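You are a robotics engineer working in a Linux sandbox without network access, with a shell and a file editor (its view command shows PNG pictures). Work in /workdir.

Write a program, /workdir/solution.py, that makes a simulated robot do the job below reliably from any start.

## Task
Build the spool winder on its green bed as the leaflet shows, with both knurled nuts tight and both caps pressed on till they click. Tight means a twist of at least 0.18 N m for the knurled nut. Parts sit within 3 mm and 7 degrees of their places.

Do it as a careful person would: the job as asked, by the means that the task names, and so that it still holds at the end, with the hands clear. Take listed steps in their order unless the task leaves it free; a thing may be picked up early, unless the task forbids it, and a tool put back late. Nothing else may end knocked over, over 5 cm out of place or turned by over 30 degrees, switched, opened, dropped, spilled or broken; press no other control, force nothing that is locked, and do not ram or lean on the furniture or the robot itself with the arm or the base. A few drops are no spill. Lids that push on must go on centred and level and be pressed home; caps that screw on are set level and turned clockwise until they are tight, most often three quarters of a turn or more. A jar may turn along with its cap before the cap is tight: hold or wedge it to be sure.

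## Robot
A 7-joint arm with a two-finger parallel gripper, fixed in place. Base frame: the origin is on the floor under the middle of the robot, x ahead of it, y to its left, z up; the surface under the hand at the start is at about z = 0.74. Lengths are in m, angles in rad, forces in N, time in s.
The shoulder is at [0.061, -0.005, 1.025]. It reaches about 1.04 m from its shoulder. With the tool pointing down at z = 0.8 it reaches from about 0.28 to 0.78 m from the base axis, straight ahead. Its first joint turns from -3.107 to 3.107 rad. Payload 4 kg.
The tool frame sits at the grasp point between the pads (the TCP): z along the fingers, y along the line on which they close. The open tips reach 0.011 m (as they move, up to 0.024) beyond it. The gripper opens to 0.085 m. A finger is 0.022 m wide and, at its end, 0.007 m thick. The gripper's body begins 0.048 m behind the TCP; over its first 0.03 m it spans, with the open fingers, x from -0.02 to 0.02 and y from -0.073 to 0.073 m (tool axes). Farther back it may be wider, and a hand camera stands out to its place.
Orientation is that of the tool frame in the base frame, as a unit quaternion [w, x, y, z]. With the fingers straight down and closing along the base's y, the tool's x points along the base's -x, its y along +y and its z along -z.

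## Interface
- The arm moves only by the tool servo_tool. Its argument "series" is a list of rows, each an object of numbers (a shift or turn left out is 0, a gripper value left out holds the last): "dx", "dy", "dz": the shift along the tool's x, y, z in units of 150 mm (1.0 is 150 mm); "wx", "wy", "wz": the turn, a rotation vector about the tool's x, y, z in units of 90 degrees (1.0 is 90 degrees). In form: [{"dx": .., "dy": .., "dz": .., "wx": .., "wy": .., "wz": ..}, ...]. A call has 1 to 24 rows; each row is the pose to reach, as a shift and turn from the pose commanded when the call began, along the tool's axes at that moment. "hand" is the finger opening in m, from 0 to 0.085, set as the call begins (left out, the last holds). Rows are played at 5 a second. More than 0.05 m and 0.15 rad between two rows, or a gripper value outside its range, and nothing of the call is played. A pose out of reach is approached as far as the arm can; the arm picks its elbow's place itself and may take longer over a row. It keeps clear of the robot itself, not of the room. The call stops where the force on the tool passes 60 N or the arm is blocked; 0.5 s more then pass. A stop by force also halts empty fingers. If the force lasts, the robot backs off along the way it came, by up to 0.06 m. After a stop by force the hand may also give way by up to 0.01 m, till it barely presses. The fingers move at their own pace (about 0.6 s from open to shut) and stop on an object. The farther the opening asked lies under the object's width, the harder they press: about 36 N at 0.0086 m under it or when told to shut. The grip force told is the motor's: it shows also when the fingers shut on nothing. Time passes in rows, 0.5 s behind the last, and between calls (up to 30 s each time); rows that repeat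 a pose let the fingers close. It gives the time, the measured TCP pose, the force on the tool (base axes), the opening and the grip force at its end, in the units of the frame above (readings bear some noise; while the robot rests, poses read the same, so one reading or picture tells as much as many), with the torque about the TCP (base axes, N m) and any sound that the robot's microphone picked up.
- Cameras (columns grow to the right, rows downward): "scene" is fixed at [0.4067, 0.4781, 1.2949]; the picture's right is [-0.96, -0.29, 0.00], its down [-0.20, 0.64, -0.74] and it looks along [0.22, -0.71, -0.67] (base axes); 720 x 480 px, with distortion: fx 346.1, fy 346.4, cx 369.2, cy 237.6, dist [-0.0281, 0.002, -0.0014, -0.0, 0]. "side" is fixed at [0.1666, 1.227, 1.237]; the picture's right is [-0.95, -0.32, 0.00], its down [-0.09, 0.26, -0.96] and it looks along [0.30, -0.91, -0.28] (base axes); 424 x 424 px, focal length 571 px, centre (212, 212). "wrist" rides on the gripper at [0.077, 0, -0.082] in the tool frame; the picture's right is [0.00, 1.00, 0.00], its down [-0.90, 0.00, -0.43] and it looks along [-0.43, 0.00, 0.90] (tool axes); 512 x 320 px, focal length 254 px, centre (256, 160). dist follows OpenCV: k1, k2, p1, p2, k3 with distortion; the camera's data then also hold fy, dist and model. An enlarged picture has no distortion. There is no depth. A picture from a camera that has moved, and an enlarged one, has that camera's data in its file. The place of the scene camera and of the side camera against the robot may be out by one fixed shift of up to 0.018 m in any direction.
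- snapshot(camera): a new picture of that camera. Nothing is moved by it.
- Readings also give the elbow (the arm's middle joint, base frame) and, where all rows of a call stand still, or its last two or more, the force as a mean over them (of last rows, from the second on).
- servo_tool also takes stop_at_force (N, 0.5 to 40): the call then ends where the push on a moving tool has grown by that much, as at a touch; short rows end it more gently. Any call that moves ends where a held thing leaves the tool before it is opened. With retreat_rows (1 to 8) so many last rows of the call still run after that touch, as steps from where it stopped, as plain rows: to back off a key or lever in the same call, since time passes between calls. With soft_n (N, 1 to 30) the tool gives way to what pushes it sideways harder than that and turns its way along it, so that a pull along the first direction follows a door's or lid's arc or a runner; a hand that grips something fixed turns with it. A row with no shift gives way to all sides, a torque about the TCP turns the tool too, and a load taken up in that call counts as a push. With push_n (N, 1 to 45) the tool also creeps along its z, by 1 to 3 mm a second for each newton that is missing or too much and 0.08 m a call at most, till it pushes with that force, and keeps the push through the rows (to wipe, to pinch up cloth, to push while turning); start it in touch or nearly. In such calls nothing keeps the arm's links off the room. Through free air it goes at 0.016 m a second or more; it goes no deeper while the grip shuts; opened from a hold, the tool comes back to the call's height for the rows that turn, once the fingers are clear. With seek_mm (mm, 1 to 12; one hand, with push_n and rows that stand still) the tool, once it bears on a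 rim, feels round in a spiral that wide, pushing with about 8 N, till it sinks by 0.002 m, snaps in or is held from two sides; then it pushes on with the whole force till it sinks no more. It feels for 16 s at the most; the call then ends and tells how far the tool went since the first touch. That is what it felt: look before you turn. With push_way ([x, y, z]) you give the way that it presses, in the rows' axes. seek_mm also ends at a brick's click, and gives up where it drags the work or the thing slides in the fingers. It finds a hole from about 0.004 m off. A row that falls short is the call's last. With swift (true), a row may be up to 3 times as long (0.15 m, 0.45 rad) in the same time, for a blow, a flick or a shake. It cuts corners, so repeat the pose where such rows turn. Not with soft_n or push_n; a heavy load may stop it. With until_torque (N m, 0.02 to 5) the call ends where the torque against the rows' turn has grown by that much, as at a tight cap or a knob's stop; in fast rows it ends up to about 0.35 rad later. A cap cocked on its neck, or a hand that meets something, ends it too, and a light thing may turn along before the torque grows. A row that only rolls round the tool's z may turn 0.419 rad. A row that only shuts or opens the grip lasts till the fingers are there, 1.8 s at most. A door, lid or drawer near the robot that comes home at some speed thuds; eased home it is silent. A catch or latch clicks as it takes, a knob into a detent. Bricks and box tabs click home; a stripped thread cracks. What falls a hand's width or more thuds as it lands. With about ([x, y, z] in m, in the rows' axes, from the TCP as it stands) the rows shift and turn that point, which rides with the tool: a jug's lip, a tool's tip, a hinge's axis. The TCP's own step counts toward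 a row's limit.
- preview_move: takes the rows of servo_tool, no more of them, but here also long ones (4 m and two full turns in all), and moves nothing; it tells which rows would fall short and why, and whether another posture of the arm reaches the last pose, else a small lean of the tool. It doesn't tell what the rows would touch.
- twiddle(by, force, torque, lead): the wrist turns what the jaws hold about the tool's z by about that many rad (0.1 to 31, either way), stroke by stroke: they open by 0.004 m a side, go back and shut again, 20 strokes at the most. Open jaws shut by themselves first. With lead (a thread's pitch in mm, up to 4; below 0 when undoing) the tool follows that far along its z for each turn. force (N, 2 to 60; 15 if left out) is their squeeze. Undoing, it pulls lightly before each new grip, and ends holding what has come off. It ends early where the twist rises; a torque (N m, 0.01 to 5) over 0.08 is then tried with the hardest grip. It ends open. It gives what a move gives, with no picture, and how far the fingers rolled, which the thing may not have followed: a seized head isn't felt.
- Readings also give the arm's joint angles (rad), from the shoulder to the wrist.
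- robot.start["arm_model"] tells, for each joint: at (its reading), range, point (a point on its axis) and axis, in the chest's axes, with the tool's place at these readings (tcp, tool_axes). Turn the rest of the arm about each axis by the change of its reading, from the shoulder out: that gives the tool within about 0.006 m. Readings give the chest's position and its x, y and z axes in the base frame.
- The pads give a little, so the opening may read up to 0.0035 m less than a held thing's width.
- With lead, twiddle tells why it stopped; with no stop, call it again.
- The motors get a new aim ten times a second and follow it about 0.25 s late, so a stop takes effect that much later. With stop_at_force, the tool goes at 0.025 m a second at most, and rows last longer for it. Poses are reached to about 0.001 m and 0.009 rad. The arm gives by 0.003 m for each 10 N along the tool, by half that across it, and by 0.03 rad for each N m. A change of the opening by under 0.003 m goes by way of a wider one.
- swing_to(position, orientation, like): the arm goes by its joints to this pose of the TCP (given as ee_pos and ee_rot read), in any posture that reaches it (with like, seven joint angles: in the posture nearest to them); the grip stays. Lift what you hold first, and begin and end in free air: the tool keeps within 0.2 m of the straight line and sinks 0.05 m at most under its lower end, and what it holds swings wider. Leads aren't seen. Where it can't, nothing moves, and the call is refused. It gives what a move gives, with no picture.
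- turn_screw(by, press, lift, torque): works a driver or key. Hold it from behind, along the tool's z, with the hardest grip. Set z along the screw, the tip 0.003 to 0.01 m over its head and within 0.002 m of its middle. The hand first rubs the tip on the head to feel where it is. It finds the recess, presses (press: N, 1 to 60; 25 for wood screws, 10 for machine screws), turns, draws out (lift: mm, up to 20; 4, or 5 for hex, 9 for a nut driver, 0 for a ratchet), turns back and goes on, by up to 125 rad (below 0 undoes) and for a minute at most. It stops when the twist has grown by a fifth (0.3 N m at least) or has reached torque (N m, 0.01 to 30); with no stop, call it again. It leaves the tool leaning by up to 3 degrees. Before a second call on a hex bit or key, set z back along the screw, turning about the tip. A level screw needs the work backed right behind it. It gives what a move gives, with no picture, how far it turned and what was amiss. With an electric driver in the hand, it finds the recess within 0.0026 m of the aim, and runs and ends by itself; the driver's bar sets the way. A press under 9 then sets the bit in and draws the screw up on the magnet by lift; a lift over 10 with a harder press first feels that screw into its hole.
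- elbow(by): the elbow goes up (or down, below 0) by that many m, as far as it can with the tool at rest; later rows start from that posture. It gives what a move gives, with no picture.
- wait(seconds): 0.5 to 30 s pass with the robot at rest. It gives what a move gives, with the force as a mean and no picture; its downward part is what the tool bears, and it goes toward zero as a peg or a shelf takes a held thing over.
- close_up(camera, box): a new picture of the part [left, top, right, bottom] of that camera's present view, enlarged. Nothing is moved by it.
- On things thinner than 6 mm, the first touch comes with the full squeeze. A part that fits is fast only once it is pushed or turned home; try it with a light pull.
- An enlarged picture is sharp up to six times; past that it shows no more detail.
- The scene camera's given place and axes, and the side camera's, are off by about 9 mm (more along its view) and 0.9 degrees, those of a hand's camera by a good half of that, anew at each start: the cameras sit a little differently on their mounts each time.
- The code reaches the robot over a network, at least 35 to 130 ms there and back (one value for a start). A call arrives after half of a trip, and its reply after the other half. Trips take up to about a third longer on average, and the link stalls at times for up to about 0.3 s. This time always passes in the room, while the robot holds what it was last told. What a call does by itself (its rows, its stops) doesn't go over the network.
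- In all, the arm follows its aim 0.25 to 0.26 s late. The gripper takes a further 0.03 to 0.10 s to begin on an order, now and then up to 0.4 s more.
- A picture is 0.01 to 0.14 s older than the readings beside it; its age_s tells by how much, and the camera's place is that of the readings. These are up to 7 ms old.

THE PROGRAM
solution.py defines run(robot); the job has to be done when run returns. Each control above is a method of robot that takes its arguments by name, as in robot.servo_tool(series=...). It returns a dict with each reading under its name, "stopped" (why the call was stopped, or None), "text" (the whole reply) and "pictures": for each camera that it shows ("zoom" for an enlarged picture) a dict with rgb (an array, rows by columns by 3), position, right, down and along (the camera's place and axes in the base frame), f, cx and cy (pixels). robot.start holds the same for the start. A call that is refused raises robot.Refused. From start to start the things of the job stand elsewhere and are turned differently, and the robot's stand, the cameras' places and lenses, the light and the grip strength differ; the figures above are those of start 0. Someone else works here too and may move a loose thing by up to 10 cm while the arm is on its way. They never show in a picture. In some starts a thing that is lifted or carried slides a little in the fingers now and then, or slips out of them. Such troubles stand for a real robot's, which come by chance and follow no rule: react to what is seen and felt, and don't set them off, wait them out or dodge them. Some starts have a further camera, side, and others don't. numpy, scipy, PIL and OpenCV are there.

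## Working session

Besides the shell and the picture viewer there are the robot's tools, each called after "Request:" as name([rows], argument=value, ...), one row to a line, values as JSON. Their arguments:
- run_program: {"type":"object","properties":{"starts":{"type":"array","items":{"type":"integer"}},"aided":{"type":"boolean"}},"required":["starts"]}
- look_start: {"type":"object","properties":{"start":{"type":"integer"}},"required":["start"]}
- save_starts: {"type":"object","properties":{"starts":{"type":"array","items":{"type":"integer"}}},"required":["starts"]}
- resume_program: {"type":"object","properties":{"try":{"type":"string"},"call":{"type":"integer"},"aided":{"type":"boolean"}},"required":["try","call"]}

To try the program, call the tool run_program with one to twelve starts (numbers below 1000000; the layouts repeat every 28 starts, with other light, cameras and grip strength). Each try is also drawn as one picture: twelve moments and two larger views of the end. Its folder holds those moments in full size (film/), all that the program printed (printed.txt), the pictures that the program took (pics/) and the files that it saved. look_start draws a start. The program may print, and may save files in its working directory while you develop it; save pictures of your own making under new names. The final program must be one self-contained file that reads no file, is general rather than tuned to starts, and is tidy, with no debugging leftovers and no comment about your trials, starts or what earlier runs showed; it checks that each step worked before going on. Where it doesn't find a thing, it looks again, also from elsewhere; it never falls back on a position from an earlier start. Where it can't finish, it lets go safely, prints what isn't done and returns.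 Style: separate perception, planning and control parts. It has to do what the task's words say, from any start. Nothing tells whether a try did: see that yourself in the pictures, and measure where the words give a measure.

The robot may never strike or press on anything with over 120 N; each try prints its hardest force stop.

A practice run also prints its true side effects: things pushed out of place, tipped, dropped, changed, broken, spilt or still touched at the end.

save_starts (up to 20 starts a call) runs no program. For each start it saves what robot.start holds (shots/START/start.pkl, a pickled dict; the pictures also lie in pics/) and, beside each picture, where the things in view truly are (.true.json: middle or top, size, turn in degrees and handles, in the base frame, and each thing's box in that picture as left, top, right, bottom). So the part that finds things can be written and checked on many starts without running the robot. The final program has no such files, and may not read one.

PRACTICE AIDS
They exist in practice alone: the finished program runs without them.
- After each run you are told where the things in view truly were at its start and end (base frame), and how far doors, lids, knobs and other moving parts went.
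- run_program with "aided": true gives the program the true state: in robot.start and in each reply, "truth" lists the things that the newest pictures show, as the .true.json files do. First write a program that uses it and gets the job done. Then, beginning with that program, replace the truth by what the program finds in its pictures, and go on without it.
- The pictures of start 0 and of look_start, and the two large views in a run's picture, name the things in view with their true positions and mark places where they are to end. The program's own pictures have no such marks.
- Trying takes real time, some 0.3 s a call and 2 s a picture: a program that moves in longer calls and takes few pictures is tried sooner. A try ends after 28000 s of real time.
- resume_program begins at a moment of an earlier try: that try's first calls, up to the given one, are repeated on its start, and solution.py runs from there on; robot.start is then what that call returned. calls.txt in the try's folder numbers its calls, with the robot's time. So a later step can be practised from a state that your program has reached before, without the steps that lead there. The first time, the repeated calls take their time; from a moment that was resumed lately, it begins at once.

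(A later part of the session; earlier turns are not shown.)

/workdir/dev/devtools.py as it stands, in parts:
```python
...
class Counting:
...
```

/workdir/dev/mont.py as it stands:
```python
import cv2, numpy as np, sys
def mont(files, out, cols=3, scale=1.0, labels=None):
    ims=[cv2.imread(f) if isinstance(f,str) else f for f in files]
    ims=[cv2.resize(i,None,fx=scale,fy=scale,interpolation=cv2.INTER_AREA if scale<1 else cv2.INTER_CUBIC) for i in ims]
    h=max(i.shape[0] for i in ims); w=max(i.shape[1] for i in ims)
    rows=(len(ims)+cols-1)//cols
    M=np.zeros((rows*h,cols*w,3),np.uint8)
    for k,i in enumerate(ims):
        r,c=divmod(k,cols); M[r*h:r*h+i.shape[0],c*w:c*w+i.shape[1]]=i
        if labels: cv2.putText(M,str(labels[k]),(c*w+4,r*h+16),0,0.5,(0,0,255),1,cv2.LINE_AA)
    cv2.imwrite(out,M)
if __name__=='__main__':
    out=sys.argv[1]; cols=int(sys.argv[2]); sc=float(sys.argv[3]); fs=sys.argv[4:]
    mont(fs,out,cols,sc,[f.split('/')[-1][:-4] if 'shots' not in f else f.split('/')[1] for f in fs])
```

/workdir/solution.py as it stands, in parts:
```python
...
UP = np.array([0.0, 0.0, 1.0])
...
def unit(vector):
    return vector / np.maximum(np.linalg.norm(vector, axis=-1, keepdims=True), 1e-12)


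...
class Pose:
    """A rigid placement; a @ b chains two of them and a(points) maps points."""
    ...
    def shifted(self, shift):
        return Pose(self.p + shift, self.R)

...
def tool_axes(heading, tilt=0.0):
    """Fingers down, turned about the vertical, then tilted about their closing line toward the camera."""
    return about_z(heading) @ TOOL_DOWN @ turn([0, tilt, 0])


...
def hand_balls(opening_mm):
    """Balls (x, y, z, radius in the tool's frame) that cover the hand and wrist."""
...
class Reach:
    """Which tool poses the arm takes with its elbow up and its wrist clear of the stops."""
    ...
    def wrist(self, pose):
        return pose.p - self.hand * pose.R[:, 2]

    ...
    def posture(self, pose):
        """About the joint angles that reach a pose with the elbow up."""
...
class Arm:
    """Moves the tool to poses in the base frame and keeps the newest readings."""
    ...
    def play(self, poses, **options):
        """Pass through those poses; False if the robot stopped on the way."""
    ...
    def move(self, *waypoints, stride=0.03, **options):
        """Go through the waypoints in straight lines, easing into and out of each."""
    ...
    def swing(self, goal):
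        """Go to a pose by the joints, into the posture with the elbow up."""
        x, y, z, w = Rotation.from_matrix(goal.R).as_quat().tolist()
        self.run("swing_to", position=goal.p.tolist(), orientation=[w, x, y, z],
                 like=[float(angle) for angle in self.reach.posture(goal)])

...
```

Request:
resume_program(try="013_start8", call=245, aided=true)

```text
start 8: the program ran to its end; ended at 904 s after 125 calls; force stops 0; side effects: none; picture: runs/014_start8/film.png
truly, at the start (base frame, m): large gear middle [0.47, 0.239, 0.767], turned -161.0 degrees; medium gear middle [0.367, 0.029, 0.748], turned -153.0 degrees; spindle gear middle [0.681, 0.256, 0.777], turned 95.0 degrees; gear bridge middle [0.692, -0.017, 0.756], turned -91.0 degrees; spacer middle [0.425, 0.105, 0.748], turned -60.0 degrees; spacer middle [0.554, -0.398, 0.748], turned 13.0 degrees; crank handle middle [0.616, 0.15, 0.76], turned 118.0 degrees; bare spool middle [0.421, -0.096, 0.76], turned 4.0 degrees; thread guide middle [0.69, -0.305, 0.774], turned -90.0 degrees; cone disc middle [0.738, -0.106, 0.745], turned 74.0 degrees; silk cone middle [0.463, -0.293, 0.777], turned -170.0 degrees; knurled nut middle [0.674, -0.184, 0.747], turned 73.0 degrees; knurled nut middle [0.605, -0.331, 0.747], turned 75.0 degrees; crank cap middle [0.44, -0.014, 0.747], turned -166.0 degrees; spool cap middle [0.535, -0.176, 0.747], turned -13.0 degrees
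truly, at the end (base frame, m): large gear middle [0.53, 0.035, 0.779], turned 90.0 degrees; medium gear middle [0.53, -0.023, 0.76], turned 120.0 degrees; spindle gear middle [0.53, -0.06, 0.789], turned 62.0 degrees; gear bridge middle [0.529, -0.011, 0.772], turned -90.0 degrees; spacer middle [0.531, 0.086, 0.76], turned 10.0 degrees; crank handle middle [0.53, 0.011, 0.815], turned -90.0 degrees; bare spool middle [0.529, -0.06, 0.798], turned -40.0 degrees; thread guide middle [0.597, -0.032, 0.786], turned -84.0 degrees; cone disc middle [0.591, -0.103, 0.757], turned 80.0 degrees; silk cone middle [0.591, -0.103, 0.799], turned -149.0 degrees; knurled nut middle [0.53, 0.086, 0.783], turned -125.0 degrees; knurled nut middle [0.53, -0.108, 0.783], turned -134.0 degrees; crank cap middle [0.53, 0.035, 0.815], turned -164.0 degrees; spool cap middle [0.529, -0.06, 0.827], turned -21.0 degrees; spool winder leaflet middle [0.879, -0.02, 0.873], turned -90.0 degrees
004018263085 0.79
[ 864.3 #343] ===== spool cap
[ 868.5 #344] travel 3 1.15s j [-0.353, 0.691, 0.007, 1.581, -0.002, 0.876, 0.361] err [-0.5  -0.6   0.27]
[ 869.9 #346] spool cap found [ 0.19 -0.71  0.  ] 0.00017878562559564727 1.0
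[ 869.9 #346] grasp heading 180.0 tilt 0.0
[ 871.2 #347] travel 1 0.41s j [-0.354, 0.693, 0.007, 1.578, -0.002, 0.878, 0.363] err [ 0.21 -0.59 -0.03]
[ 877.2 #350] gripped 0.0171 37.7 [-0.5  0.   0.8] [-0.09  0.11  0.77]
[ 877.2 #351]  table fit [ 0.01 -1.07  0.55] rot [-0.01  0.32  0.04] 0.7777777777777778
[ 877.2 #351]  free fit [ 0.6   0.04 -0.34] rot [-0.07  4.15 -0.  ] 0.7972972972972973
[ 882.1 #353] travel 3 1.50s j [-0.106, 0.593, 0.035, 1.653, -0.023, 0.918, 0.03] err [ 0.02  0.09 -0.1 ]
[ 882.1 #354]  recheck [-1.51  0.18  0.8 ] rot [ 0.02 -4.33  0.  ] 0.78125 0.0171
[ 884.2 #356]  above err [-0.02 -0.52 13.2 ] heading 173.1541921567595
[ 886.0 #357]    >> stopped in row 5: touch [1.1, -0.2, 1.1] 0.0171
[ 886.0 #357]  down False [0.68 0.08 2.8 ] [ 1.1 -0.2  1.1]
[ 887.7 #358]    >> mean force: [0.15, 0.58, 3.46] [0.6, 1.4, 3.8] 0.0171
[ 887.7 #358]  pressed 4 [ 0.18 -0.27  2.6 ] [0.6 1.4 3.8]
[ 889.3 #359]    >> mean force: [-0.22, 1.4, 7.26] [0.8, 1.1, 6.6] 0.0171
[ 889.3 #359]  pressed 8 [ 0.53 -0.22  2.5 ] [0.8 1.1 6.6]
[ 890.9 #360]    >> mean force: [-1.36, 1.87, 10.72] | heard: snap [-2.7, 1.8, 11.3] 0.0171
[ 890.9 #360]  pressed 12 [0.63 0.48 1.4 ] [-2.7  1.8 11.3]
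[ 892.5 #361]    >> mean force: [-2.6, 2.09, 15.9] [-1.4, 2.1, 16.2] 0.0171
[ 892.5 #361]  pressed 16 [0.65 0.52 1.4 ] [-1.4  2.1 16.2]
[ 894.0 #362]    >> mean force: [-3.66, 2.31, 19.35] [-3.9, 1.9, 19.1] 0.0171
[ 894.0 #362]  pressed 20 [0.69 0.63 1.3 ] [-3.9  1.9 19.1]
[ 895.6 #363]    >> mean force: [-4.92, 2.68, 24.22] [-4.4, 3.7, 27.3] 0.0171
[ 895.6 #363]  pressed 25 [0.71 0.52 1.3 ] [-4.4  3.7 27.3]
[ 897.2 #364]    >> mean force: [-5.43, 2.95, 27.64] [-5.2, 3.0, 27.6] 0.0171
[ 897.2 #364]  pressed 30 [ 1.41  0.32 -1.3 ] [-5.2  3.  27.6]
[ 898.8 #365]    >> mean force: [-6.53, 2.72, 33.55] [-7.3, 1.9, 34.0] 0.0171
[ 898.8 #365]  pressed 35 [ 1.96  0.56 -2.3 ] [-7.3  1.9 34. ]
[ 898.8 #366]    truth [{'name': 'spool cap', 'centre': [0.531, -0.06, 0.826], 'size': [0.017, 0.017, 0.015], 'yaw': -17.0, 'tilt': 1, 'foot_top_z': [0.818, 0.834]}]
[ 901.5 #367]    >> heard: pop [0.0, -0.8, -0.1] 0.0258
[ 902.6 #368]    >> stopped in row 2: touch [-0.6, 0.6, 0.9] 0.0261
[ 904.0 #370]  seated [-2.75 -0.2   0.  ] -0.0015390970050134425 0.627906976744186
```

```bash
cd /workdir; cat runs/014*/printed.txt | cut -c1-230 | grep -v "travel\|table fit\|free fit" | head -60
```

```text
[ 698.4 #245]    >> 5.33 times; it has an f, cx and cy of its own [0.1, -0.4, 0.9] 0.0341
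[ 698.4 #245] ===== thread guide
[ 703.5 #248] thread guide found [-0.34 -0.52  0.  ] -4.215168973539743 0.7544910179640718
[ 703.5 #248] grasp heading 155.7848310264603 tilt 0.0
[ 711.6 #252] gripped 0.0128 37.4 [ 0.4 -0.2 -0.7] [0.44 0.12 0.41]
[ 718.4 #256]  recheck [-0.51  0.32 -0.62] rot [-0.39 -3.    0.01] 0.7288135593220338 0.0128
[ 720.5 #258]  above err [-0.32  0.23 15.5 ] heading 161.4189968474263
[ 722.5 #259]  down True [ 0.48  1.11 -0.01] [0.1 0.8 1.4]
[ 727.4 #263]  seated [ 0.49 -0.31  0.  ] 1.4055365202008208 0.5952380952380952
[ 727.4 #263] ===== crank handle
[ 731.9 #266] crank handle found [ 0.53 -0.98  0.  ] -0.27825985847790974 0.9241706161137441
[ 731.9 #266] grasp heading 117.7217401415221 tilt 0.0
[ 744.4 #270] gripped 0.0269 37.6 [ 0.2 -0.4  0.8] [-0.05 -0.32  0.69]
[ 754.8 #275]  recheck [ 0.1   0.14 -0.25] rot [-0.01  1.17  0.26] 0.896 0.0269
[ 755.9 #276]  above err [-0.42  0.2  21.58] heading -90.23834586868306
[ 758.1 #277]  down True [-0.82  0.   -0.32] [-1.8  0.3  2.7]
[ 762.9 #281]  seated [-0.32  0.82  0.  ] 0.20425623566292897 0.7238095238095238
[ 762.9 #281] ===== bare spool
[ 770.1 #284] bare spool found [-0.11 -0.23  0.  ] -0.000790333922062307 0.83
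[ 770.1 #284] grasp heading 165.0 tilt 0.0
[ 776.8 #287] gripped 0.0298 37.3 [-0.1  0.3 -0.6] [ 0.01 -0.37  0.28]
[ 782.7 #291]  recheck [-1.01 -0.09  0.62] rot [ 0.17 -0.7   0.01] 0.7912621359223301 0.0298
[ 785.8 #294]  above err [ 0.12 -0.23 52.79] heading 121.23747632405428
[ 790.3 #295]    >> stopped in row 19: touch [0.9, -0.1, 0.7] 0.0298
[ 790.3 #295]  down False [-0.18 -0.23  1.69] [ 0.9 -0.1  0.7]
[ 796.5 #300]  seated [-0.86 -0.38  0.  ] -0.0008863000790286125 0.9289340101522843
[ 796.5 #300] ===== silk cone
[ 802.0 #303] silk cone found [-0.56 -0.52  0.  ] -0.003946656802790441 0.8860759493670886
[ 802.0 #303] grasp heading 150.0 tilt 0.0
[ 809.8 #307] gripped 0.0317 38.1 [ 0.  -0.6  0.3] [-0.04 -0.18  1.17]
[ 815.9 #311]  recheck [ 0.21 -0.18 -0.17] rot [ 0.19  0.06 -0.  ] 0.8391959798994975 0.0317
[ 818.0 #313]  above err [ 0.08 -0.11 38.78] heading 170.02873343877076
[ 821.6 #314]    >> stopped in row 14: touch [-0.2, 0.6, -0.1] 0.0317
[ 821.6 #314]  down False [ 0.42 -0.74  0.08] [-0.2  0.6 -0.1]
[ 826.5 #318]  seated [ 0.01 -1.38  0.  ] -0.0038733132868206495 0.8242677824267782
[ 826.5 #318] ===== crank cap
[ 831.3 #321] crank cap found [-0.35 -0.54  0.  ] -1.1542978155715189e-05 1.0
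[ 831.3 #321] grasp heading 180.0 tilt 0.0
[ 837.8 #324] gripped 0.0208 37.8 [0.8 0.  0.4] [-0.35 -0.16  0.01]
[ 843.5 #328]  recheck [-0.5  -0.09  0.88] rot [ 0.04  3.57 -0.  ] 0.9736842105263158 0.0208
[ 844.6 #329]  above err [-0.55  0.05 11.55] heading -173.9155875128702
[ 846.4 #330]    >> stopped in row 5: touch [-0.1, -0.4, -0.3] 0.0208
[ 846.4 #330]  down False [-0.55  0.35  1.15] [-0.1 -0.4 -0.3]
[ 848.0 #331]    >> mean force: [-0.71, 0.31, 3.48] [-0.5, 0.3, 4.3] 0.0208
[ 848.0 #331]  pressed 4 [-0.19  0.45  1.05] [-0.5  0.3  4.3]
[ 849.6 #332]    >> mean force: [-2.22, 0.02, 7.34] [-1.5, 0.2, 7.3] 0.0208
[ 849.6 #332]  pressed 8 [-0.09  0.65  0.95] [-1.5  0.2  7.3]
[ 851.2 #333]    >> mean force: [-4.15, 0.61, 11.14] | heard: snap [-5.3, 0.6, 12.1] 0.0208
[ 851.2 #333]  pressed 12 [-0.39  0.85 -0.05] [-5.3  0.6 12.1]
[ 852.8 #334]    >> mean force: [-5.59, 0.78, 15.35] [-7.6, 0.0, 17.8] 0.0208
[ 852.8 #334]  pressed 16 [-0.39  0.85 -0.15] [-7.6  0.  17.8]
[ 854.4 #335]    >> mean force: [-6.84, 0.59, 19.76] [-6.8, 1.0, 19.3] 0.0208
[ 854.4 #335]  pressed 20 [-0.49  0.85 -0.15] [-6.8  1.  19.3]
[ 856.0 #336]    >> mean force: [-8.71, 0.2, 24.69] [-9.5, 0.8, 26.0] 0.0208
[ 856.0 #336]  pressed 25 [-0.34  0.85 -0.25] [-9.5  0.8 26. ]
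[ 857.6 #337]    >> mean force: [-8.61, 0.03, 27.06] [-7.7, -0.4, 27.2] 0.0208
[ 857.6 #337]  pressed 30 [ 0.32  1.02 -2.45] [-7.7 -0.4 27.2]
[ 859.2 #338]    >> mean force: [-9.61, -0.35, 34.21] [-9.4, 0.1, 34.4] 0.0208
[ 859.2 #338]  pressed 35 [ 0.56  1.01 -2.95] [-9.4  0.1 34.4]
[ 859.2 #339]    truth [{'name': 'crank cap', 'centre': [0.53, 0.035, 0.814], 'size': [0.021, 0.021, 0.015], 'yaw': -164.0, 'tilt': 0, 'foot_top_z': [0.806, 0.822]}]
```

```bash
cd /workdir; cat runs/014*/printed.txt | cut -c1-230 | sed -n '/#339/,/#344/p'; cd runs/014_start8;  python3 ../../dev/mont.py /tmp/m.jpg 4 0.8 v0248.jpg v0263.jpg v0281.jpg v0300.jpg v0318.jpg v0325.jpg v0328.jpg v0343.jpg v0351.jpg v0354.jpg v0370.jpg
```

```text
[ 859.2 #339]    truth [{'name': 'crank cap', 'centre': [0.53, 0.035, 0.814], 'size': [0.021, 0.021, 0.015], 'yaw': -164.0, 'tilt': 0, 'foot_top_z': [0.806, 0.822]}]
[ 862.9 #341]    >> stopped in row 2: touch [0.4, 0.3, 1.8] 0.0296
[ 864.3 #343]  seated [-0.95 -0.03  0.  ] -0.0059480004018263085 0.79
[ 864.3 #343] ===== spool cap
[ 868.5 #344] travel 3 1.15s j [-0.353, 0.691, 0.007, 1.581, -0.002, 0.876, 0.361] err [-0.5  -0.6   0.27]
```

View /tmp/m.jpg

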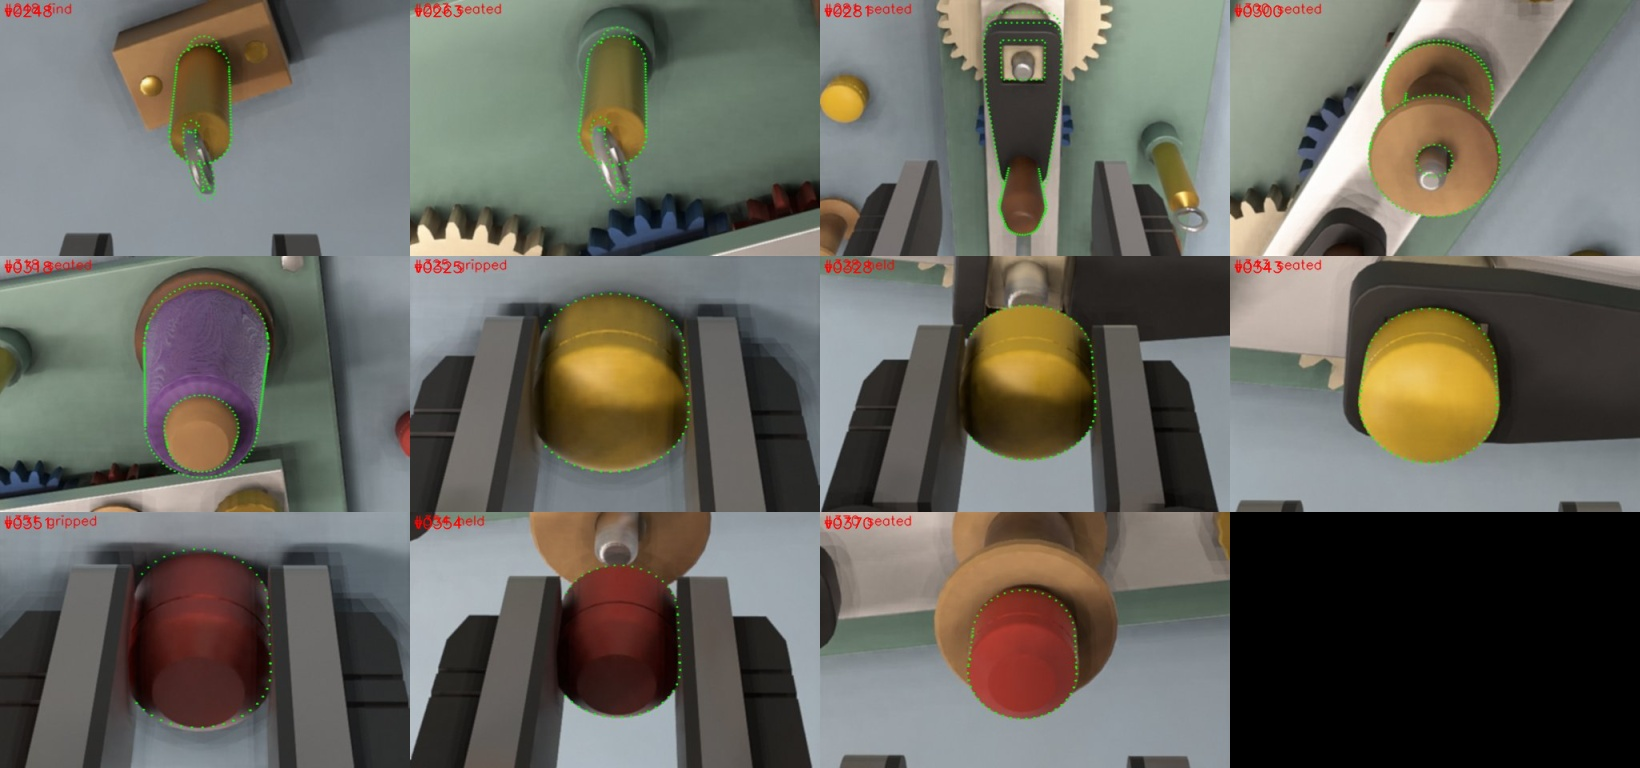

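```bash
cd /workdir
grep -n "found\|gripped" runs/011_start8/printed.txt | sed -n 7,8p
cat src/00* src/1* src/2* src/3* src/4* src/5* dev/devtools.py > solution.py; cat >> solution.py <<'E'
def run(robot):
    a=Arm(Counting(robot))
    T=robot.start['truth']; g=[t for t in T if t['name']=='thread guide']
    b=[t for t in T if t['name']=='gear bridge'][0]['centre']
    c=np.array([b[0]-0.135,b[1],0.74])
    dy=np.clip(c[1]-a.tool.p[1],-0.1,0.1)
    a.move(a.tool.shifted([0,dy,0]))
    axes=tool_axes(np.pi,np.radians(20))
    def at(x,y,h): return Pose(c+[x,y,h]-axes@a.camera_on_tool.p,axes)
    a.swing(at(0,0,0.42))
    out=[]
    def shot():
        r=a.robot.snapshot(camera='wrist'); out.append(dict(pic=r['pictures']['wrist'],truth=r['truth'],tool=(a.tool.p,a.tool.R),opening=a.opening,j=a.reply['joint angles']))
    shot()
    for x,y in ((-0.07,0),(-0.07,-0.22),(0.17,-0.22),(0.17,0),(0.17,0.22),(-0.07,0.22)):
        ok=a.move(at(x,y,0.36)); shot()
        if not ok: print('FAIL',x,y)
    pickle.dump(dict(views=out,start=robot.start),open('survey.pkl','wb'))
E
```

```text
50:[ 137.5 #76] spacer found [ 0.17 -0.02  0.  ] 2.3515613741183632e-05 0.6886792452830188
53:[ 145.2 #80] gripped 0.0 30.2 [-0.4 -1.3 -0.1] [-0.07  0.22 -0.14]
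```

Request:
run_program(starts=[19,12,15], aided=true)

```text
start 19: the program ran to its end; ended at 27 s after 15 calls; force stops 0; side effects: none; picture: runs/015_start19/film.png
truly, at the start (base frame, m): large gear middle [0.396, 0.272, 0.767], turned 22.0 degrees; medium gear middle [0.468, 0.371, 0.748], turned -127.0 degrees; spindle gear middle [0.471, 0.138, 0.777], turned -167.0 degrees; gear bridge middle [0.69, 0.13, 0.756], turned -90.0 degrees; spacer middle [0.371, 0.15, 0.748], turned -143.0 degrees; spacer middle [0.665, -0.191, 0.748], turned 143.0 degrees; crank handle middle [0.654, 0.415, 0.76], turned 62.0 degrees; bare spool middle [0.427, -0.024, 0.76], turned 48.0 degrees; thread guide middle [0.69, -0.155, 0.774], turned -90.0 degrees; cone disc middle [0.518, -0.189, 0.745], turned -100.0 degrees; silk cone middle [0.663, -0.047, 0.777], turned -1.0 degrees; knurled nut middle [0.742, -0.12, 0.747], turned -154.0 degrees; knurled nut middle [0.508, -0.084, 0.747], turned -98.0 degrees; crank cap middle [0.636, 0.074, 0.747], turned 11.0 degrees; spool cap middle [0.392, 0.109, 0.747], turned -54.0 degrees
truly, at the end (base frame, m): large gear middle [0.396, 0.272, 0.767], turned 22.0 degrees; medium gear middle [0.468, 0.371, 0.748], turned -127.0 degrees; spindle gear middle [0.471, 0.138, 0.777], turned -167.0 degrees; gear bridge middle [0.69, 0.13, 0.756], turned -90.0 degrees; spacer middle [0.371, 0.15, 0.748], turned -143.0 degrees; spacer middle [0.665, -0.191, 0.748], turned 143.0 degrees; crank handle middle [0.654, 0.415, 0.76], turned 62.0 degrees; bare spool middle [0.427, -0.024, 0.76], turned 48.0 degrees; thread guide middle [0.69, -0.155, 0.774], turned -90.0 degrees; cone disc middle [0.518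, -0.189, 0.745], turned -100.0 degrees; silk cone middle [0.663, -0.047, 0.777], turned -1.0 degrees; knurled nut middle [0.742, -0.12, 0.747], turned -154.0 degrees; knurled nut middle [0.508, -0.084, 0.747], turned -98.0 degrees; crank cap middle [0.636, 0.074, 0.747], turned 11.0 degrees; spool cap middle [0.392, 0.109, 0.747], turned -54.0 degrees; floss card middle [0.509, 0.547, 0.763], turned -90.0 degrees

start 12: the program ran to its end; ended at 29 s after 15 calls; force stops 0; side effects: none; picture: runs/015_start12/film.png
truly, at the start (base frame, m): large gear middle [0.464, 0.037, 0.767], turned 165.0 degrees; medium gear middle [0.384, -0.166, 0.748], turned -135.0 degrees; spindle gear middle [0.63, 0.046, 0.777], turned -100.0 degrees; gear bridge middle [0.69, -0.17, 0.756], turned -90.0 degrees; spacer middle [0.811, -0.481, 0.748], turned 68.0 degrees; spacer middle [0.45, -0.11, 0.748], turned 160.0 degrees; crank handle middle [0.66, 0.161, 0.76], turned -66.0 degrees; bare spool middle [0.575, -0.53, 0.76], turned -21.0 degrees; thread guide middle [0.69, -0.455, 0.774], turned -90.0 degrees; cone disc middle [0.328, -0.338, 0.745], turned -144.0 degrees; silk cone middle [0.411, -0.439, 0.777], turned 67.0 degrees; knurled nut middle [0.73, -0.406, 0.747], turned 134.0 degrees; knurled nut middle [0.618, -0.419, 0.747], turned -60.0 degrees; crank cap middle [0.661, -0.357, 0.747], turned -150.0 degrees; spool cap middle [0.41, -0.282, 0.747], turned -71.0 degrees
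truly, at the end (base frame, m): large gear middle [0.464, 0.037, 0.767], turned 165.0 degrees; medium gear middle [0.384, -0.166, 0.748], turned -135.0 degrees; spindle gear middle [0.63, 0.046, 0.777], turned -100.0 degrees; gear bridge middle [0.69, -0.17, 0.756], turned -90.0 degrees; spacer middle [0.811, -0.481, 0.748], turned 68.0 degrees; spacer middle [0.45, -0.11, 0.748], turned 160.0 degrees; crank handle middle [0.66, 0.161, 0.76], turned -66.0 degrees; bare spool middle [0.575, -0.53, 0.76], turned -21.0 degrees; thread guide middle [0.69, -0.455, 0.774], turned -90.0 degrees; cone disc middle [0.328, -0.338, 0.745], turned -144.0 degrees; silk cone middle [0.411, -0.439, 0.777], turned 67.0 degrees; knurled nut middle [0.73, -0.406, 0.747], turned 134.0 degrees; knurled nut middle [0.618, -0.419, 0.747], turned -60.0 degrees; crank cap middle [0.661, -0.357, 0.747], turned -150.0 degrees; spool cap middle [0.41, -0.282, 0.747], turned -71.0 degrees; floss card middle [0.509, 0.247, 0.763], turned -90.0 degrees

start 15: the program ran to its end; ended at 33 s after 15 calls; force stops 0; side effects: none; picture: runs/015_start15/film.png
truly, at the start (base frame, m): large gear middle [0.493, 0.152, 0.767], turned 147.0 degrees; medium gear middle [0.63, 0.351, 0.748], turned -83.0 degrees; spindle gear middle [0.702, 0.346, 0.777], turned -20.0 degrees; gear bridge middle [0.79, 0.13, 0.756], turned -90.0 degrees; spacer middle [0.669, -0.19, 0.748], turned -80.0 degrees; spacer middle [0.681, -0.03, 0.748], turned -132.0 degrees; crank handle middle [0.484, 0.393, 0.76], turned -111.0 degrees; bare spool middle [0.518, -0.195, 0.76], turned 38.0 degrees; thread guide middle [0.79, -0.155, 0.774], turned -90.0 degrees; cone disc middle [0.738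, -0.216, 0.745], turned -17.0 degrees; silk cone middle [0.629, -0.099, 0.777], turned 153.0 degrees; knurled nut middle [0.713, -0.14, 0.747], turned -40.0 degrees; knurled nut middle [0.457, 0.063, 0.747], turned -43.0 degrees; crank cap middle [0.862, -0.206, 0.747], turned 140.0 degrees; spool cap middle [0.631, -0.036, 0.747], turned -80.0 degrees
truly, at the end (base frame, m): large gear middle [0.493, 0.152, 0.767], turned 147.0 degrees; medium gear middle [0.63, 0.351, 0.748], turned -83.0 degrees; spindle gear middle [0.702, 0.346, 0.777], turned -20.0 degrees; gear bridge middle [0.79, 0.13, 0.756], turned -90.0 degrees; spacer middle [0.681, -0.03, 0.748], turned -132.0 degrees; crank handle middle [0.484, 0.393, 0.76], turned -111.0 degrees; bare spool middle [0.518, -0.195, 0.76], turned 38.0 degrees; thread guide middle [0.79, -0.155, 0.774], turned -90.0 degrees; cone disc middle [0.738, -0.216, 0.745], turned -17.0 degrees; silk cone middle [0.629, -0.099, 0.777], turned 153.0 degrees; knurled nut middle [0.713, -0.14, 0.747], turned -40.0 degrees; knurled nut middle [0.457, 0.063, 0.747], turned -43.0 degrees; crank cap middle [0.862, -0.206, 0.747], turned 140.0 degrees; spool cap middle [0.631, -0.036, 0.747], turned -80.0 degrees; floss card middle [0.609, 0.547, 0.763], turned -90.0 degrees; floss card middle [0.681, 0.547, 0.763], turned -90.0 degrees
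[   4.6 #1]    >> the upper arm leant on something, up to 43 N | stopped in row 17: the arm was blocked (upper arm on something outside); the commanded pose is now the measured one [-0.1, 0.0, 0.0] 0.0855
[  29.5 #12]    >> out of reach, approached as far as the arm can: row 9 (row 9: joint 4 at its end (1 is at the shoulder); short by 0.012 m and 0.0 rad) [-0.1, -0.2, -0.5] 0.0855
FAIL 0.17 0.22
```

```bash
cd /workdir; ls runs | tail -3; python3 dev/mont.py /tmp/m.jpg 4 0.9 runs/015*/pics/0*[1-9]_wrist.png runs/017*/pics/0*[1-9]_wrist.png; ls runs/015*/pics
```

```text
015_start12
015_start15
015_start19
runs/015_start12/pics:
000_scene.json
000_scene.png
000_side.json
000_side.png
000_wrist.json
000_wrist.png
004_wrist.json
004_wrist.png
006_wrist.json
006_wrist.png
009_wrist.json
009_wrist.png
011_wrist.json
011_wrist.png
014_wrist.json
014_wrist.png
016_wrist.json
016_wrist.png
019_wrist.json
019_wrist.png

runs/015_start15/pics:
000_scene.json
000_scene.png
000_side.json
000_side.png
000_wrist.json
000_wrist.png
004_wrist.json
004_wrist.png
006_wrist.json
006_wrist.png
008_wrist.json
008_wrist.png
011_wrist.json
011_wrist.png
013_wrist.json
013_wrist.png
016_wrist.json
016_wrist.png
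018_wrist.json
018_wrist.png

runs/015_start19/pics:
000_scene.json
000_scene.png
000_side.json
000_side.png
000_wrist.json
000_wrist.png
004_wrist.json
004_wrist.png
006_wrist.json
006_wrist.png
008_wrist.json
008_wrist.png
011_wrist.json
011_wrist.png
013_wrist.json
013_wrist.png
016_wrist.json
016_wrist.png
018_wrist.json
018_wrist.png[ WARN:0@0.152] global loadsave.cpp:275 findDecoder imread_('runs/017*/pics/0*[1-9]_wrist.png'): can't open/read file: check file path/integrity
Traceback (most recent call last):
  File "/workdir/dev/mont.py", line 14, in <module>
    mont(fs,out,cols,sc,[f.split('/')[-1][:-4] if 'shots' not in f else f.split('/')[1] for f in fs])
    ~~~~^^^^^^^^^^^^^^^^^^^^^^^^^^^^^^^^^^^^^^^^^^^^^^^^^^^^^^^^^^^^^^^^^^^^^^^^^^^^^^^^^^^^^^^^^^^^^
  File "/workdir/dev/mont.py", line 4, in mont
    ims=[cv2.resize(i,None,fx=scale,fy=scale,interpolation=cv2.INTER_AREA if scale<1 else cv2.INTER_CUBIC) for i in ims]
         ~~~~~~~~~~^^^^^^^^^^^^^^^^^^^^^^^^^^^^^^^^^^^^^^^^^^^^^^^^^^^^^^^^^^^^^^^^^^^^^^^^^^^^^^^^^^^^^^^
cv2.error: OpenCV(4.12.0) /io/opencv/modules/imgproc/src/resize.cpp:4208: error: (-215:Assertion failed) !ssize.empty() in function 'resize'
```

```bash
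cd /workdir; ls runs/015_start15/film; python3 dev/mont.py /tmp/m.jpg 3 0.7 runs/015_start15/film/0[0-2]*.png; cp solution.py /tmp/survey_prog.py
cat src/00* src/1* src/2* src/3* src/4* src/5* dev/devtools.py > solution.py; cat >> solution.py <<'E'
def run(robot):
    a=Arm(Counting(robot))
    def rep(tag):
        r=a.reach; line=unit(r.wrist(a.tool)-r.shoulder); side=unit(np.cross(UP,line)); e=np.array(a.reply['elbow'])-r.shoulder
        print(tag,'roll %.2f swivel %.2f'%(r.roll(a.tool),np.arctan2(e@side,e@np.cross(line,side))),np.array(a.reply['joint angles'])[[2,6]])
    def at(x,y,roll): return Pose([x,y,0.92],tool_axes(np.pi+roll+np.arctan2(y,x-0.06)))
    for x,y in ((0.53,-0.1),(0.38,-0.1),(0.7,-0.2)):
        a.swing(at(x,y,0))
        for roll in (0.8,1.6,2.0,2.4,2.6,2.6,2.6,1.6,0,-1.6,-2.4,0):
            a.move(at(x,y,roll)); rep('x%.2f'%x)
    for roll in (1.6,2.4):
        a.swing(at(0.53,-0.1,roll)); rep('swung')
        for k in range(2): a.play([a.aim]*10); rep(' held')
        for k in range(4): a.move(a.aim.shifted(UP*0.08*(-1)**k)); rep(' updown')
E
```

```text
00_0s.png
01_0s.png
02_15s.png
03_15s.png
04_15s.png
05_23s.png
06_23s.png
07_29s.png
08_29s.png
09_29s.png
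10_33s.png
11_33s.png
```

Request:
run_program(starts=[12], aided=true)

```text
start 12: the program ran to its end; ended at 147 s after 56 calls; force stops 0; side effects: none; picture: runs/016_start12/film.png
truly, at the start (base frame, m): large gear middle [0.464, 0.037, 0.767], turned 165.0 degrees; medium gear middle [0.384, -0.166, 0.748], turned -135.0 degrees; spindle gear middle [0.63, 0.046, 0.777], turned -100.0 degrees; gear bridge middle [0.69, -0.17, 0.756], turned -90.0 degrees; spacer middle [0.811, -0.481, 0.748], turned 68.0 degrees; spacer middle [0.45, -0.11, 0.748], turned 160.0 degrees; crank handle middle [0.66, 0.161, 0.76], turned -66.0 degrees; bare spool middle [0.575, -0.53, 0.76], turned -21.0 degrees; thread guide middle [0.69, -0.455, 0.774], turned -90.0 degrees; cone disc middle [0.328, -0.338, 0.745], turned -144.0 degrees; silk cone middle [0.411, -0.439, 0.777], turned 67.0 degrees; knurled nut middle [0.73, -0.406, 0.747], turned 134.0 degrees; knurled nut middle [0.618, -0.419, 0.747], turned -60.0 degrees; crank cap middle [0.661, -0.357, 0.747], turned -150.0 degrees; spool cap middle [0.41, -0.282, 0.747], turned -71.0 degrees
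truly, at the end (base frame, m): large gear middle [0.464, 0.037, 0.767], turned 165.0 degrees; medium gear middle [0.384, -0.166, 0.748], turned -135.0 degrees; spindle gear middle [0.63, 0.046, 0.777], turned -100.0 degrees; gear bridge middle [0.69, -0.17, 0.756], turned -90.0 degrees; spacer middle [0.811, -0.481, 0.748], turned 68.0 degrees; spacer middle [0.45, -0.11, 0.748], turned 160.0 degrees; crank handle middle [0.66, 0.161, 0.76], turned -66.0 degrees; bare spool middle [0.575, -0.53, 0.76], turned -21.0 degrees; thread guide middle [0.69, -0.455, 0.774], turned -90.0 degrees; cone disc middle [0.328, -0.338, 0.745], turned -144.0 degrees; silk cone middle [0.411, -0.439, 0.777], turned 67.0 degrees; knurled nut middle [0.73, -0.406, 0.747], turned 134.0 degrees; knurled nut middle [0.618, -0.419, 0.747], turned -60.0 degrees; crank cap middle [0.661, -0.357, 0.747], turned -150.0 degrees; spool cap middle [0.41, -0.282, 0.747], turned -71.0 degrees; spool winder leaflet middle [0.879, -0.17, 0.873], turned -90.0 degrees
x0.53 roll 0.79 swivel -0.13 [-0.21  0.69]
x0.53 roll 1.59 swivel -0.25 [-0.41  1.38]
x0.53 roll 2.00 swivel -0.31 [-0.52  1.74]
x0.53 roll 2.39 swivel -0.38 [-0.62  2.08]
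x0.53 roll 2.59 swivel -0.43 [-0.67  2.25]
x0.53 roll 2.59 swivel -0.43 [-0.67  2.25]
x0.53 roll 2.59 swivel -0.43 [-0.67  2.25]
x0.53 roll 1.59 swivel -0.25 [-0.41  1.39]
x0.53 roll -0.00 swivel -0.02 [-0.    0.01]
x0.53 roll -1.60 swivel 0.21 [ 0.41 -1.38]
x0.53 roll -2.40 swivel 0.34 [ 0.61 -2.08]
x0.53 roll -0.01 swivel -0.01 [0.01 0.01]
x0.38 roll 0.79 swivel -0.04 [-0.1   0.77]
x0.38 roll 1.58 swivel -0.08 [-0.24  1.51]
x0.38 roll 1.98 swivel -0.10 [-0.32  1.88]
x0.38 roll 2.39 swivel -0.15 [-0.45  2.25]
x0.38 roll 2.59 swivel -0.16 [-0.49  2.42]
x0.38 roll 2.59 swivel -0.16 [-0.49  2.42]
x0.38 roll 2.59 swivel -0.16 [-0.49  2.42]
x0.38 roll 1.58 swivel -0.09 [-0.28  1.5 ]
x0.38 roll -0.01 swivel -0.01 [0.02 0.01]
x0.38 roll -1.62 swivel 0.08 [ 0.31 -1.49]
x0.38 roll -2.42 swivel 0.12 [ 0.47 -2.24]
x0.38 roll -0.02 swivel 0.01 [0.04 0.01]
x0.70 roll 0.79 swivel -0.14 [-0.1   0.77]
x0.70 roll 1.59 swivel -0.24 [-0.23  1.53]
x0.70 roll 2.00 swivel -0.32 [-0.29  1.92]
x0.70 roll 2.40 swivel -0.40 [-0.39  2.29]
x0.70 roll 2.60 swivel -0.43 [-0.42  2.48]
x0.70 roll 2.60 swivel -0.43 [-0.42  2.48]
x0.70 roll 2.60 swivel -0.43 [-0.42  2.48]
x0.70 roll 1.60 swivel -0.28 [-0.26  1.52]
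x0.70 roll -0.00 swivel -0.03 [0.01 0.01]
x0.70 roll -1.61 swivel 0.20 [ 0.28 -1.51]
x0.70 roll -2.40 swivel 0.33 [ 0.41 -2.27]
x0.70 roll -0.00 swivel -0.05 [0.02 0.01]
swung roll 1.59 swivel -0.04 [-0.04  1.58]
 held roll 1.59 swivel -0.04 [-0.04  1.58]
 held roll 1.59 swivel -0.04 [-0.04  1.58]
 updown roll 1.59 swivel -0.04 [-0.04  1.58]
 updown roll 1.59 swivel -0.02 [-0.02  1.59]
 updown roll 1.59 swivel -0.02 [-0.03  1.59]
 updown roll 1.59 swivel -0.04 [-0.03  1.58]
swung roll 2.39 swivel -0.00 [0.  2.4]
 held roll 2.39 swivel -0.00 [0.  2.4]
 held roll 2.39 swivel -0.00 [0.  2.4]
 updown roll 2.39 swivel -0.01 [-0.01  2.4 ]
 updown roll 2.39 swivel -0.01 [0.01 2.41]
 updown roll 2.39 swivel -0.01 [0.  2.4]
 updown roll 2.39 swivel -0.01 [-0.01  2.4 ]
```

View /tmp/m.jpg

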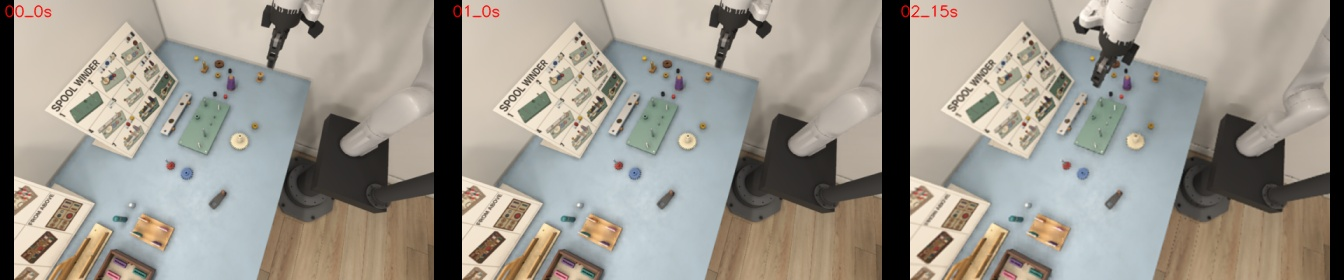

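```bash
cd /workdir; python3 dev/mont.py /tmp/m.jpg 4 0.9 $(ls runs/015_start19/pics/*wrist.png | tail -7) $(ls runs/015_start12/pics/*wrist.png | tail -5)
cat > /tmp/t.py <<'E'
import sys,runpy,pickle,json; sys.path.insert(0,'dev')
import numpy as np, lib0
S=runpy.run_path('solution.py'); globals().update({k:v for k,v in S.items() if not k.startswith('__')})
for n in range(28):
    s=pickle.load(open(f'shots/{n}/start.pkl','rb')); T=json.load(open(f'shots/{n}/pics/000_scene.true.json'))
    if isinstance(T,dict): T=T.get('things',T)
    b=[t for t in T if t['name']=='gear bridge'][0]['centre']
    k=lib0.Kin(s); r=Reach(s); g=Pose([0.45,b[1],1.06],tool_axes(np.pi,0.35)); q1=np.array(r.posture(g)); q0=np.array(s['joint angles'])
    out=[];el=[];zz=[]
    for t in np.linspace(0,1,30):
        p,R,P,A=k.fk(q0+t*(q1-q0)); B=hand_balls(85); X=Pose(p,R)(B[:,:3])
        out.append((X[:,1]-B[:,3]).min()-(b[1]-0.42)); el.append(P[3][1]-0.06-(b[1]-0.42)); zz.append(X[:,2].min())
    print(n,'hand %.3f->%.3f elbow %.3f->%.3f z %.3f'%(out[0],min(out),el[0],min(el),min(zz)),end=' | ' if n%2==0 else '\n')
E
python3 /tmp/t.py
```

```text
0 hand 0.173->0.173 elbow 0.301->0.274 z 1.036 | 1 hand 0.501->0.363 elbow 0.295->0.230 z 1.036
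2 hand 0.415->0.306 elbow 0.573->0.501 z 1.004 | 3 hand 0.402->0.365 elbow 0.237->0.237 z 1.007
4 hand 0.148->0.148 elbow 0.241->0.231 z 1.035 | 5 hand 0.360->0.360 elbow 0.187->0.187 z 1.017
6 hand 0.615->0.362 elbow 0.375->0.272 z 1.028 | 7 hand 0.408->0.365 elbow 0.229->0.229 z 1.014
8 hand 0.335->0.312 elbow 0.160->0.149 z 1.045 | 9 hand 0.652->0.309 elbow 0.477->0.473 z 0.997
10 hand 0.246->0.214 elbow 0.484->0.319 z 1.013 | 11 hand 0.413->0.364 elbow 0.241->0.229 z 1.036
12 hand 0.142->0.142 elbow 0.418->0.418 z 1.008 | 13 hand 0.476->0.365 elbow 0.288->0.274 z 1.040
14 hand 0.483->0.364 elbow 0.282->0.230 z 1.036 | 15 hand 0.196->0.196 elbow 0.096->0.096 z 1.010
16 hand 0.599->0.362 elbow 0.365->0.273 z 1.040 | 17 hand 0.277->0.253 elbow 0.500->0.487 z 1.000
18 hand 0.267->0.267 elbow 0.116->0.116 z 1.015 | 19 hand 0.019->0.019 elbow 0.230->0.230 z 1.032
20 hand 0.610->0.357 elbow 0.397->0.323 z 1.044 | 21 hand 0.002->0.002 elbow 0.210->0.210 z 1.036
22 hand 0.278->0.278 elbow 0.128->0.128 z 1.004 | 23 hand 0.132->0.132 elbow 0.325->0.323 z 1.042
24 hand 0.107->0.107 elbow 0.332->0.332 z 1.011 | 25 hand 0.450->0.358 elbow 0.251->0.251 z 1.031
26 hand 0.064->0.064 elbow 0.294->0.294 z 1.044 | 27 hand 0.087->0.087 elbow 0.239->0.231 z 1.025
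```

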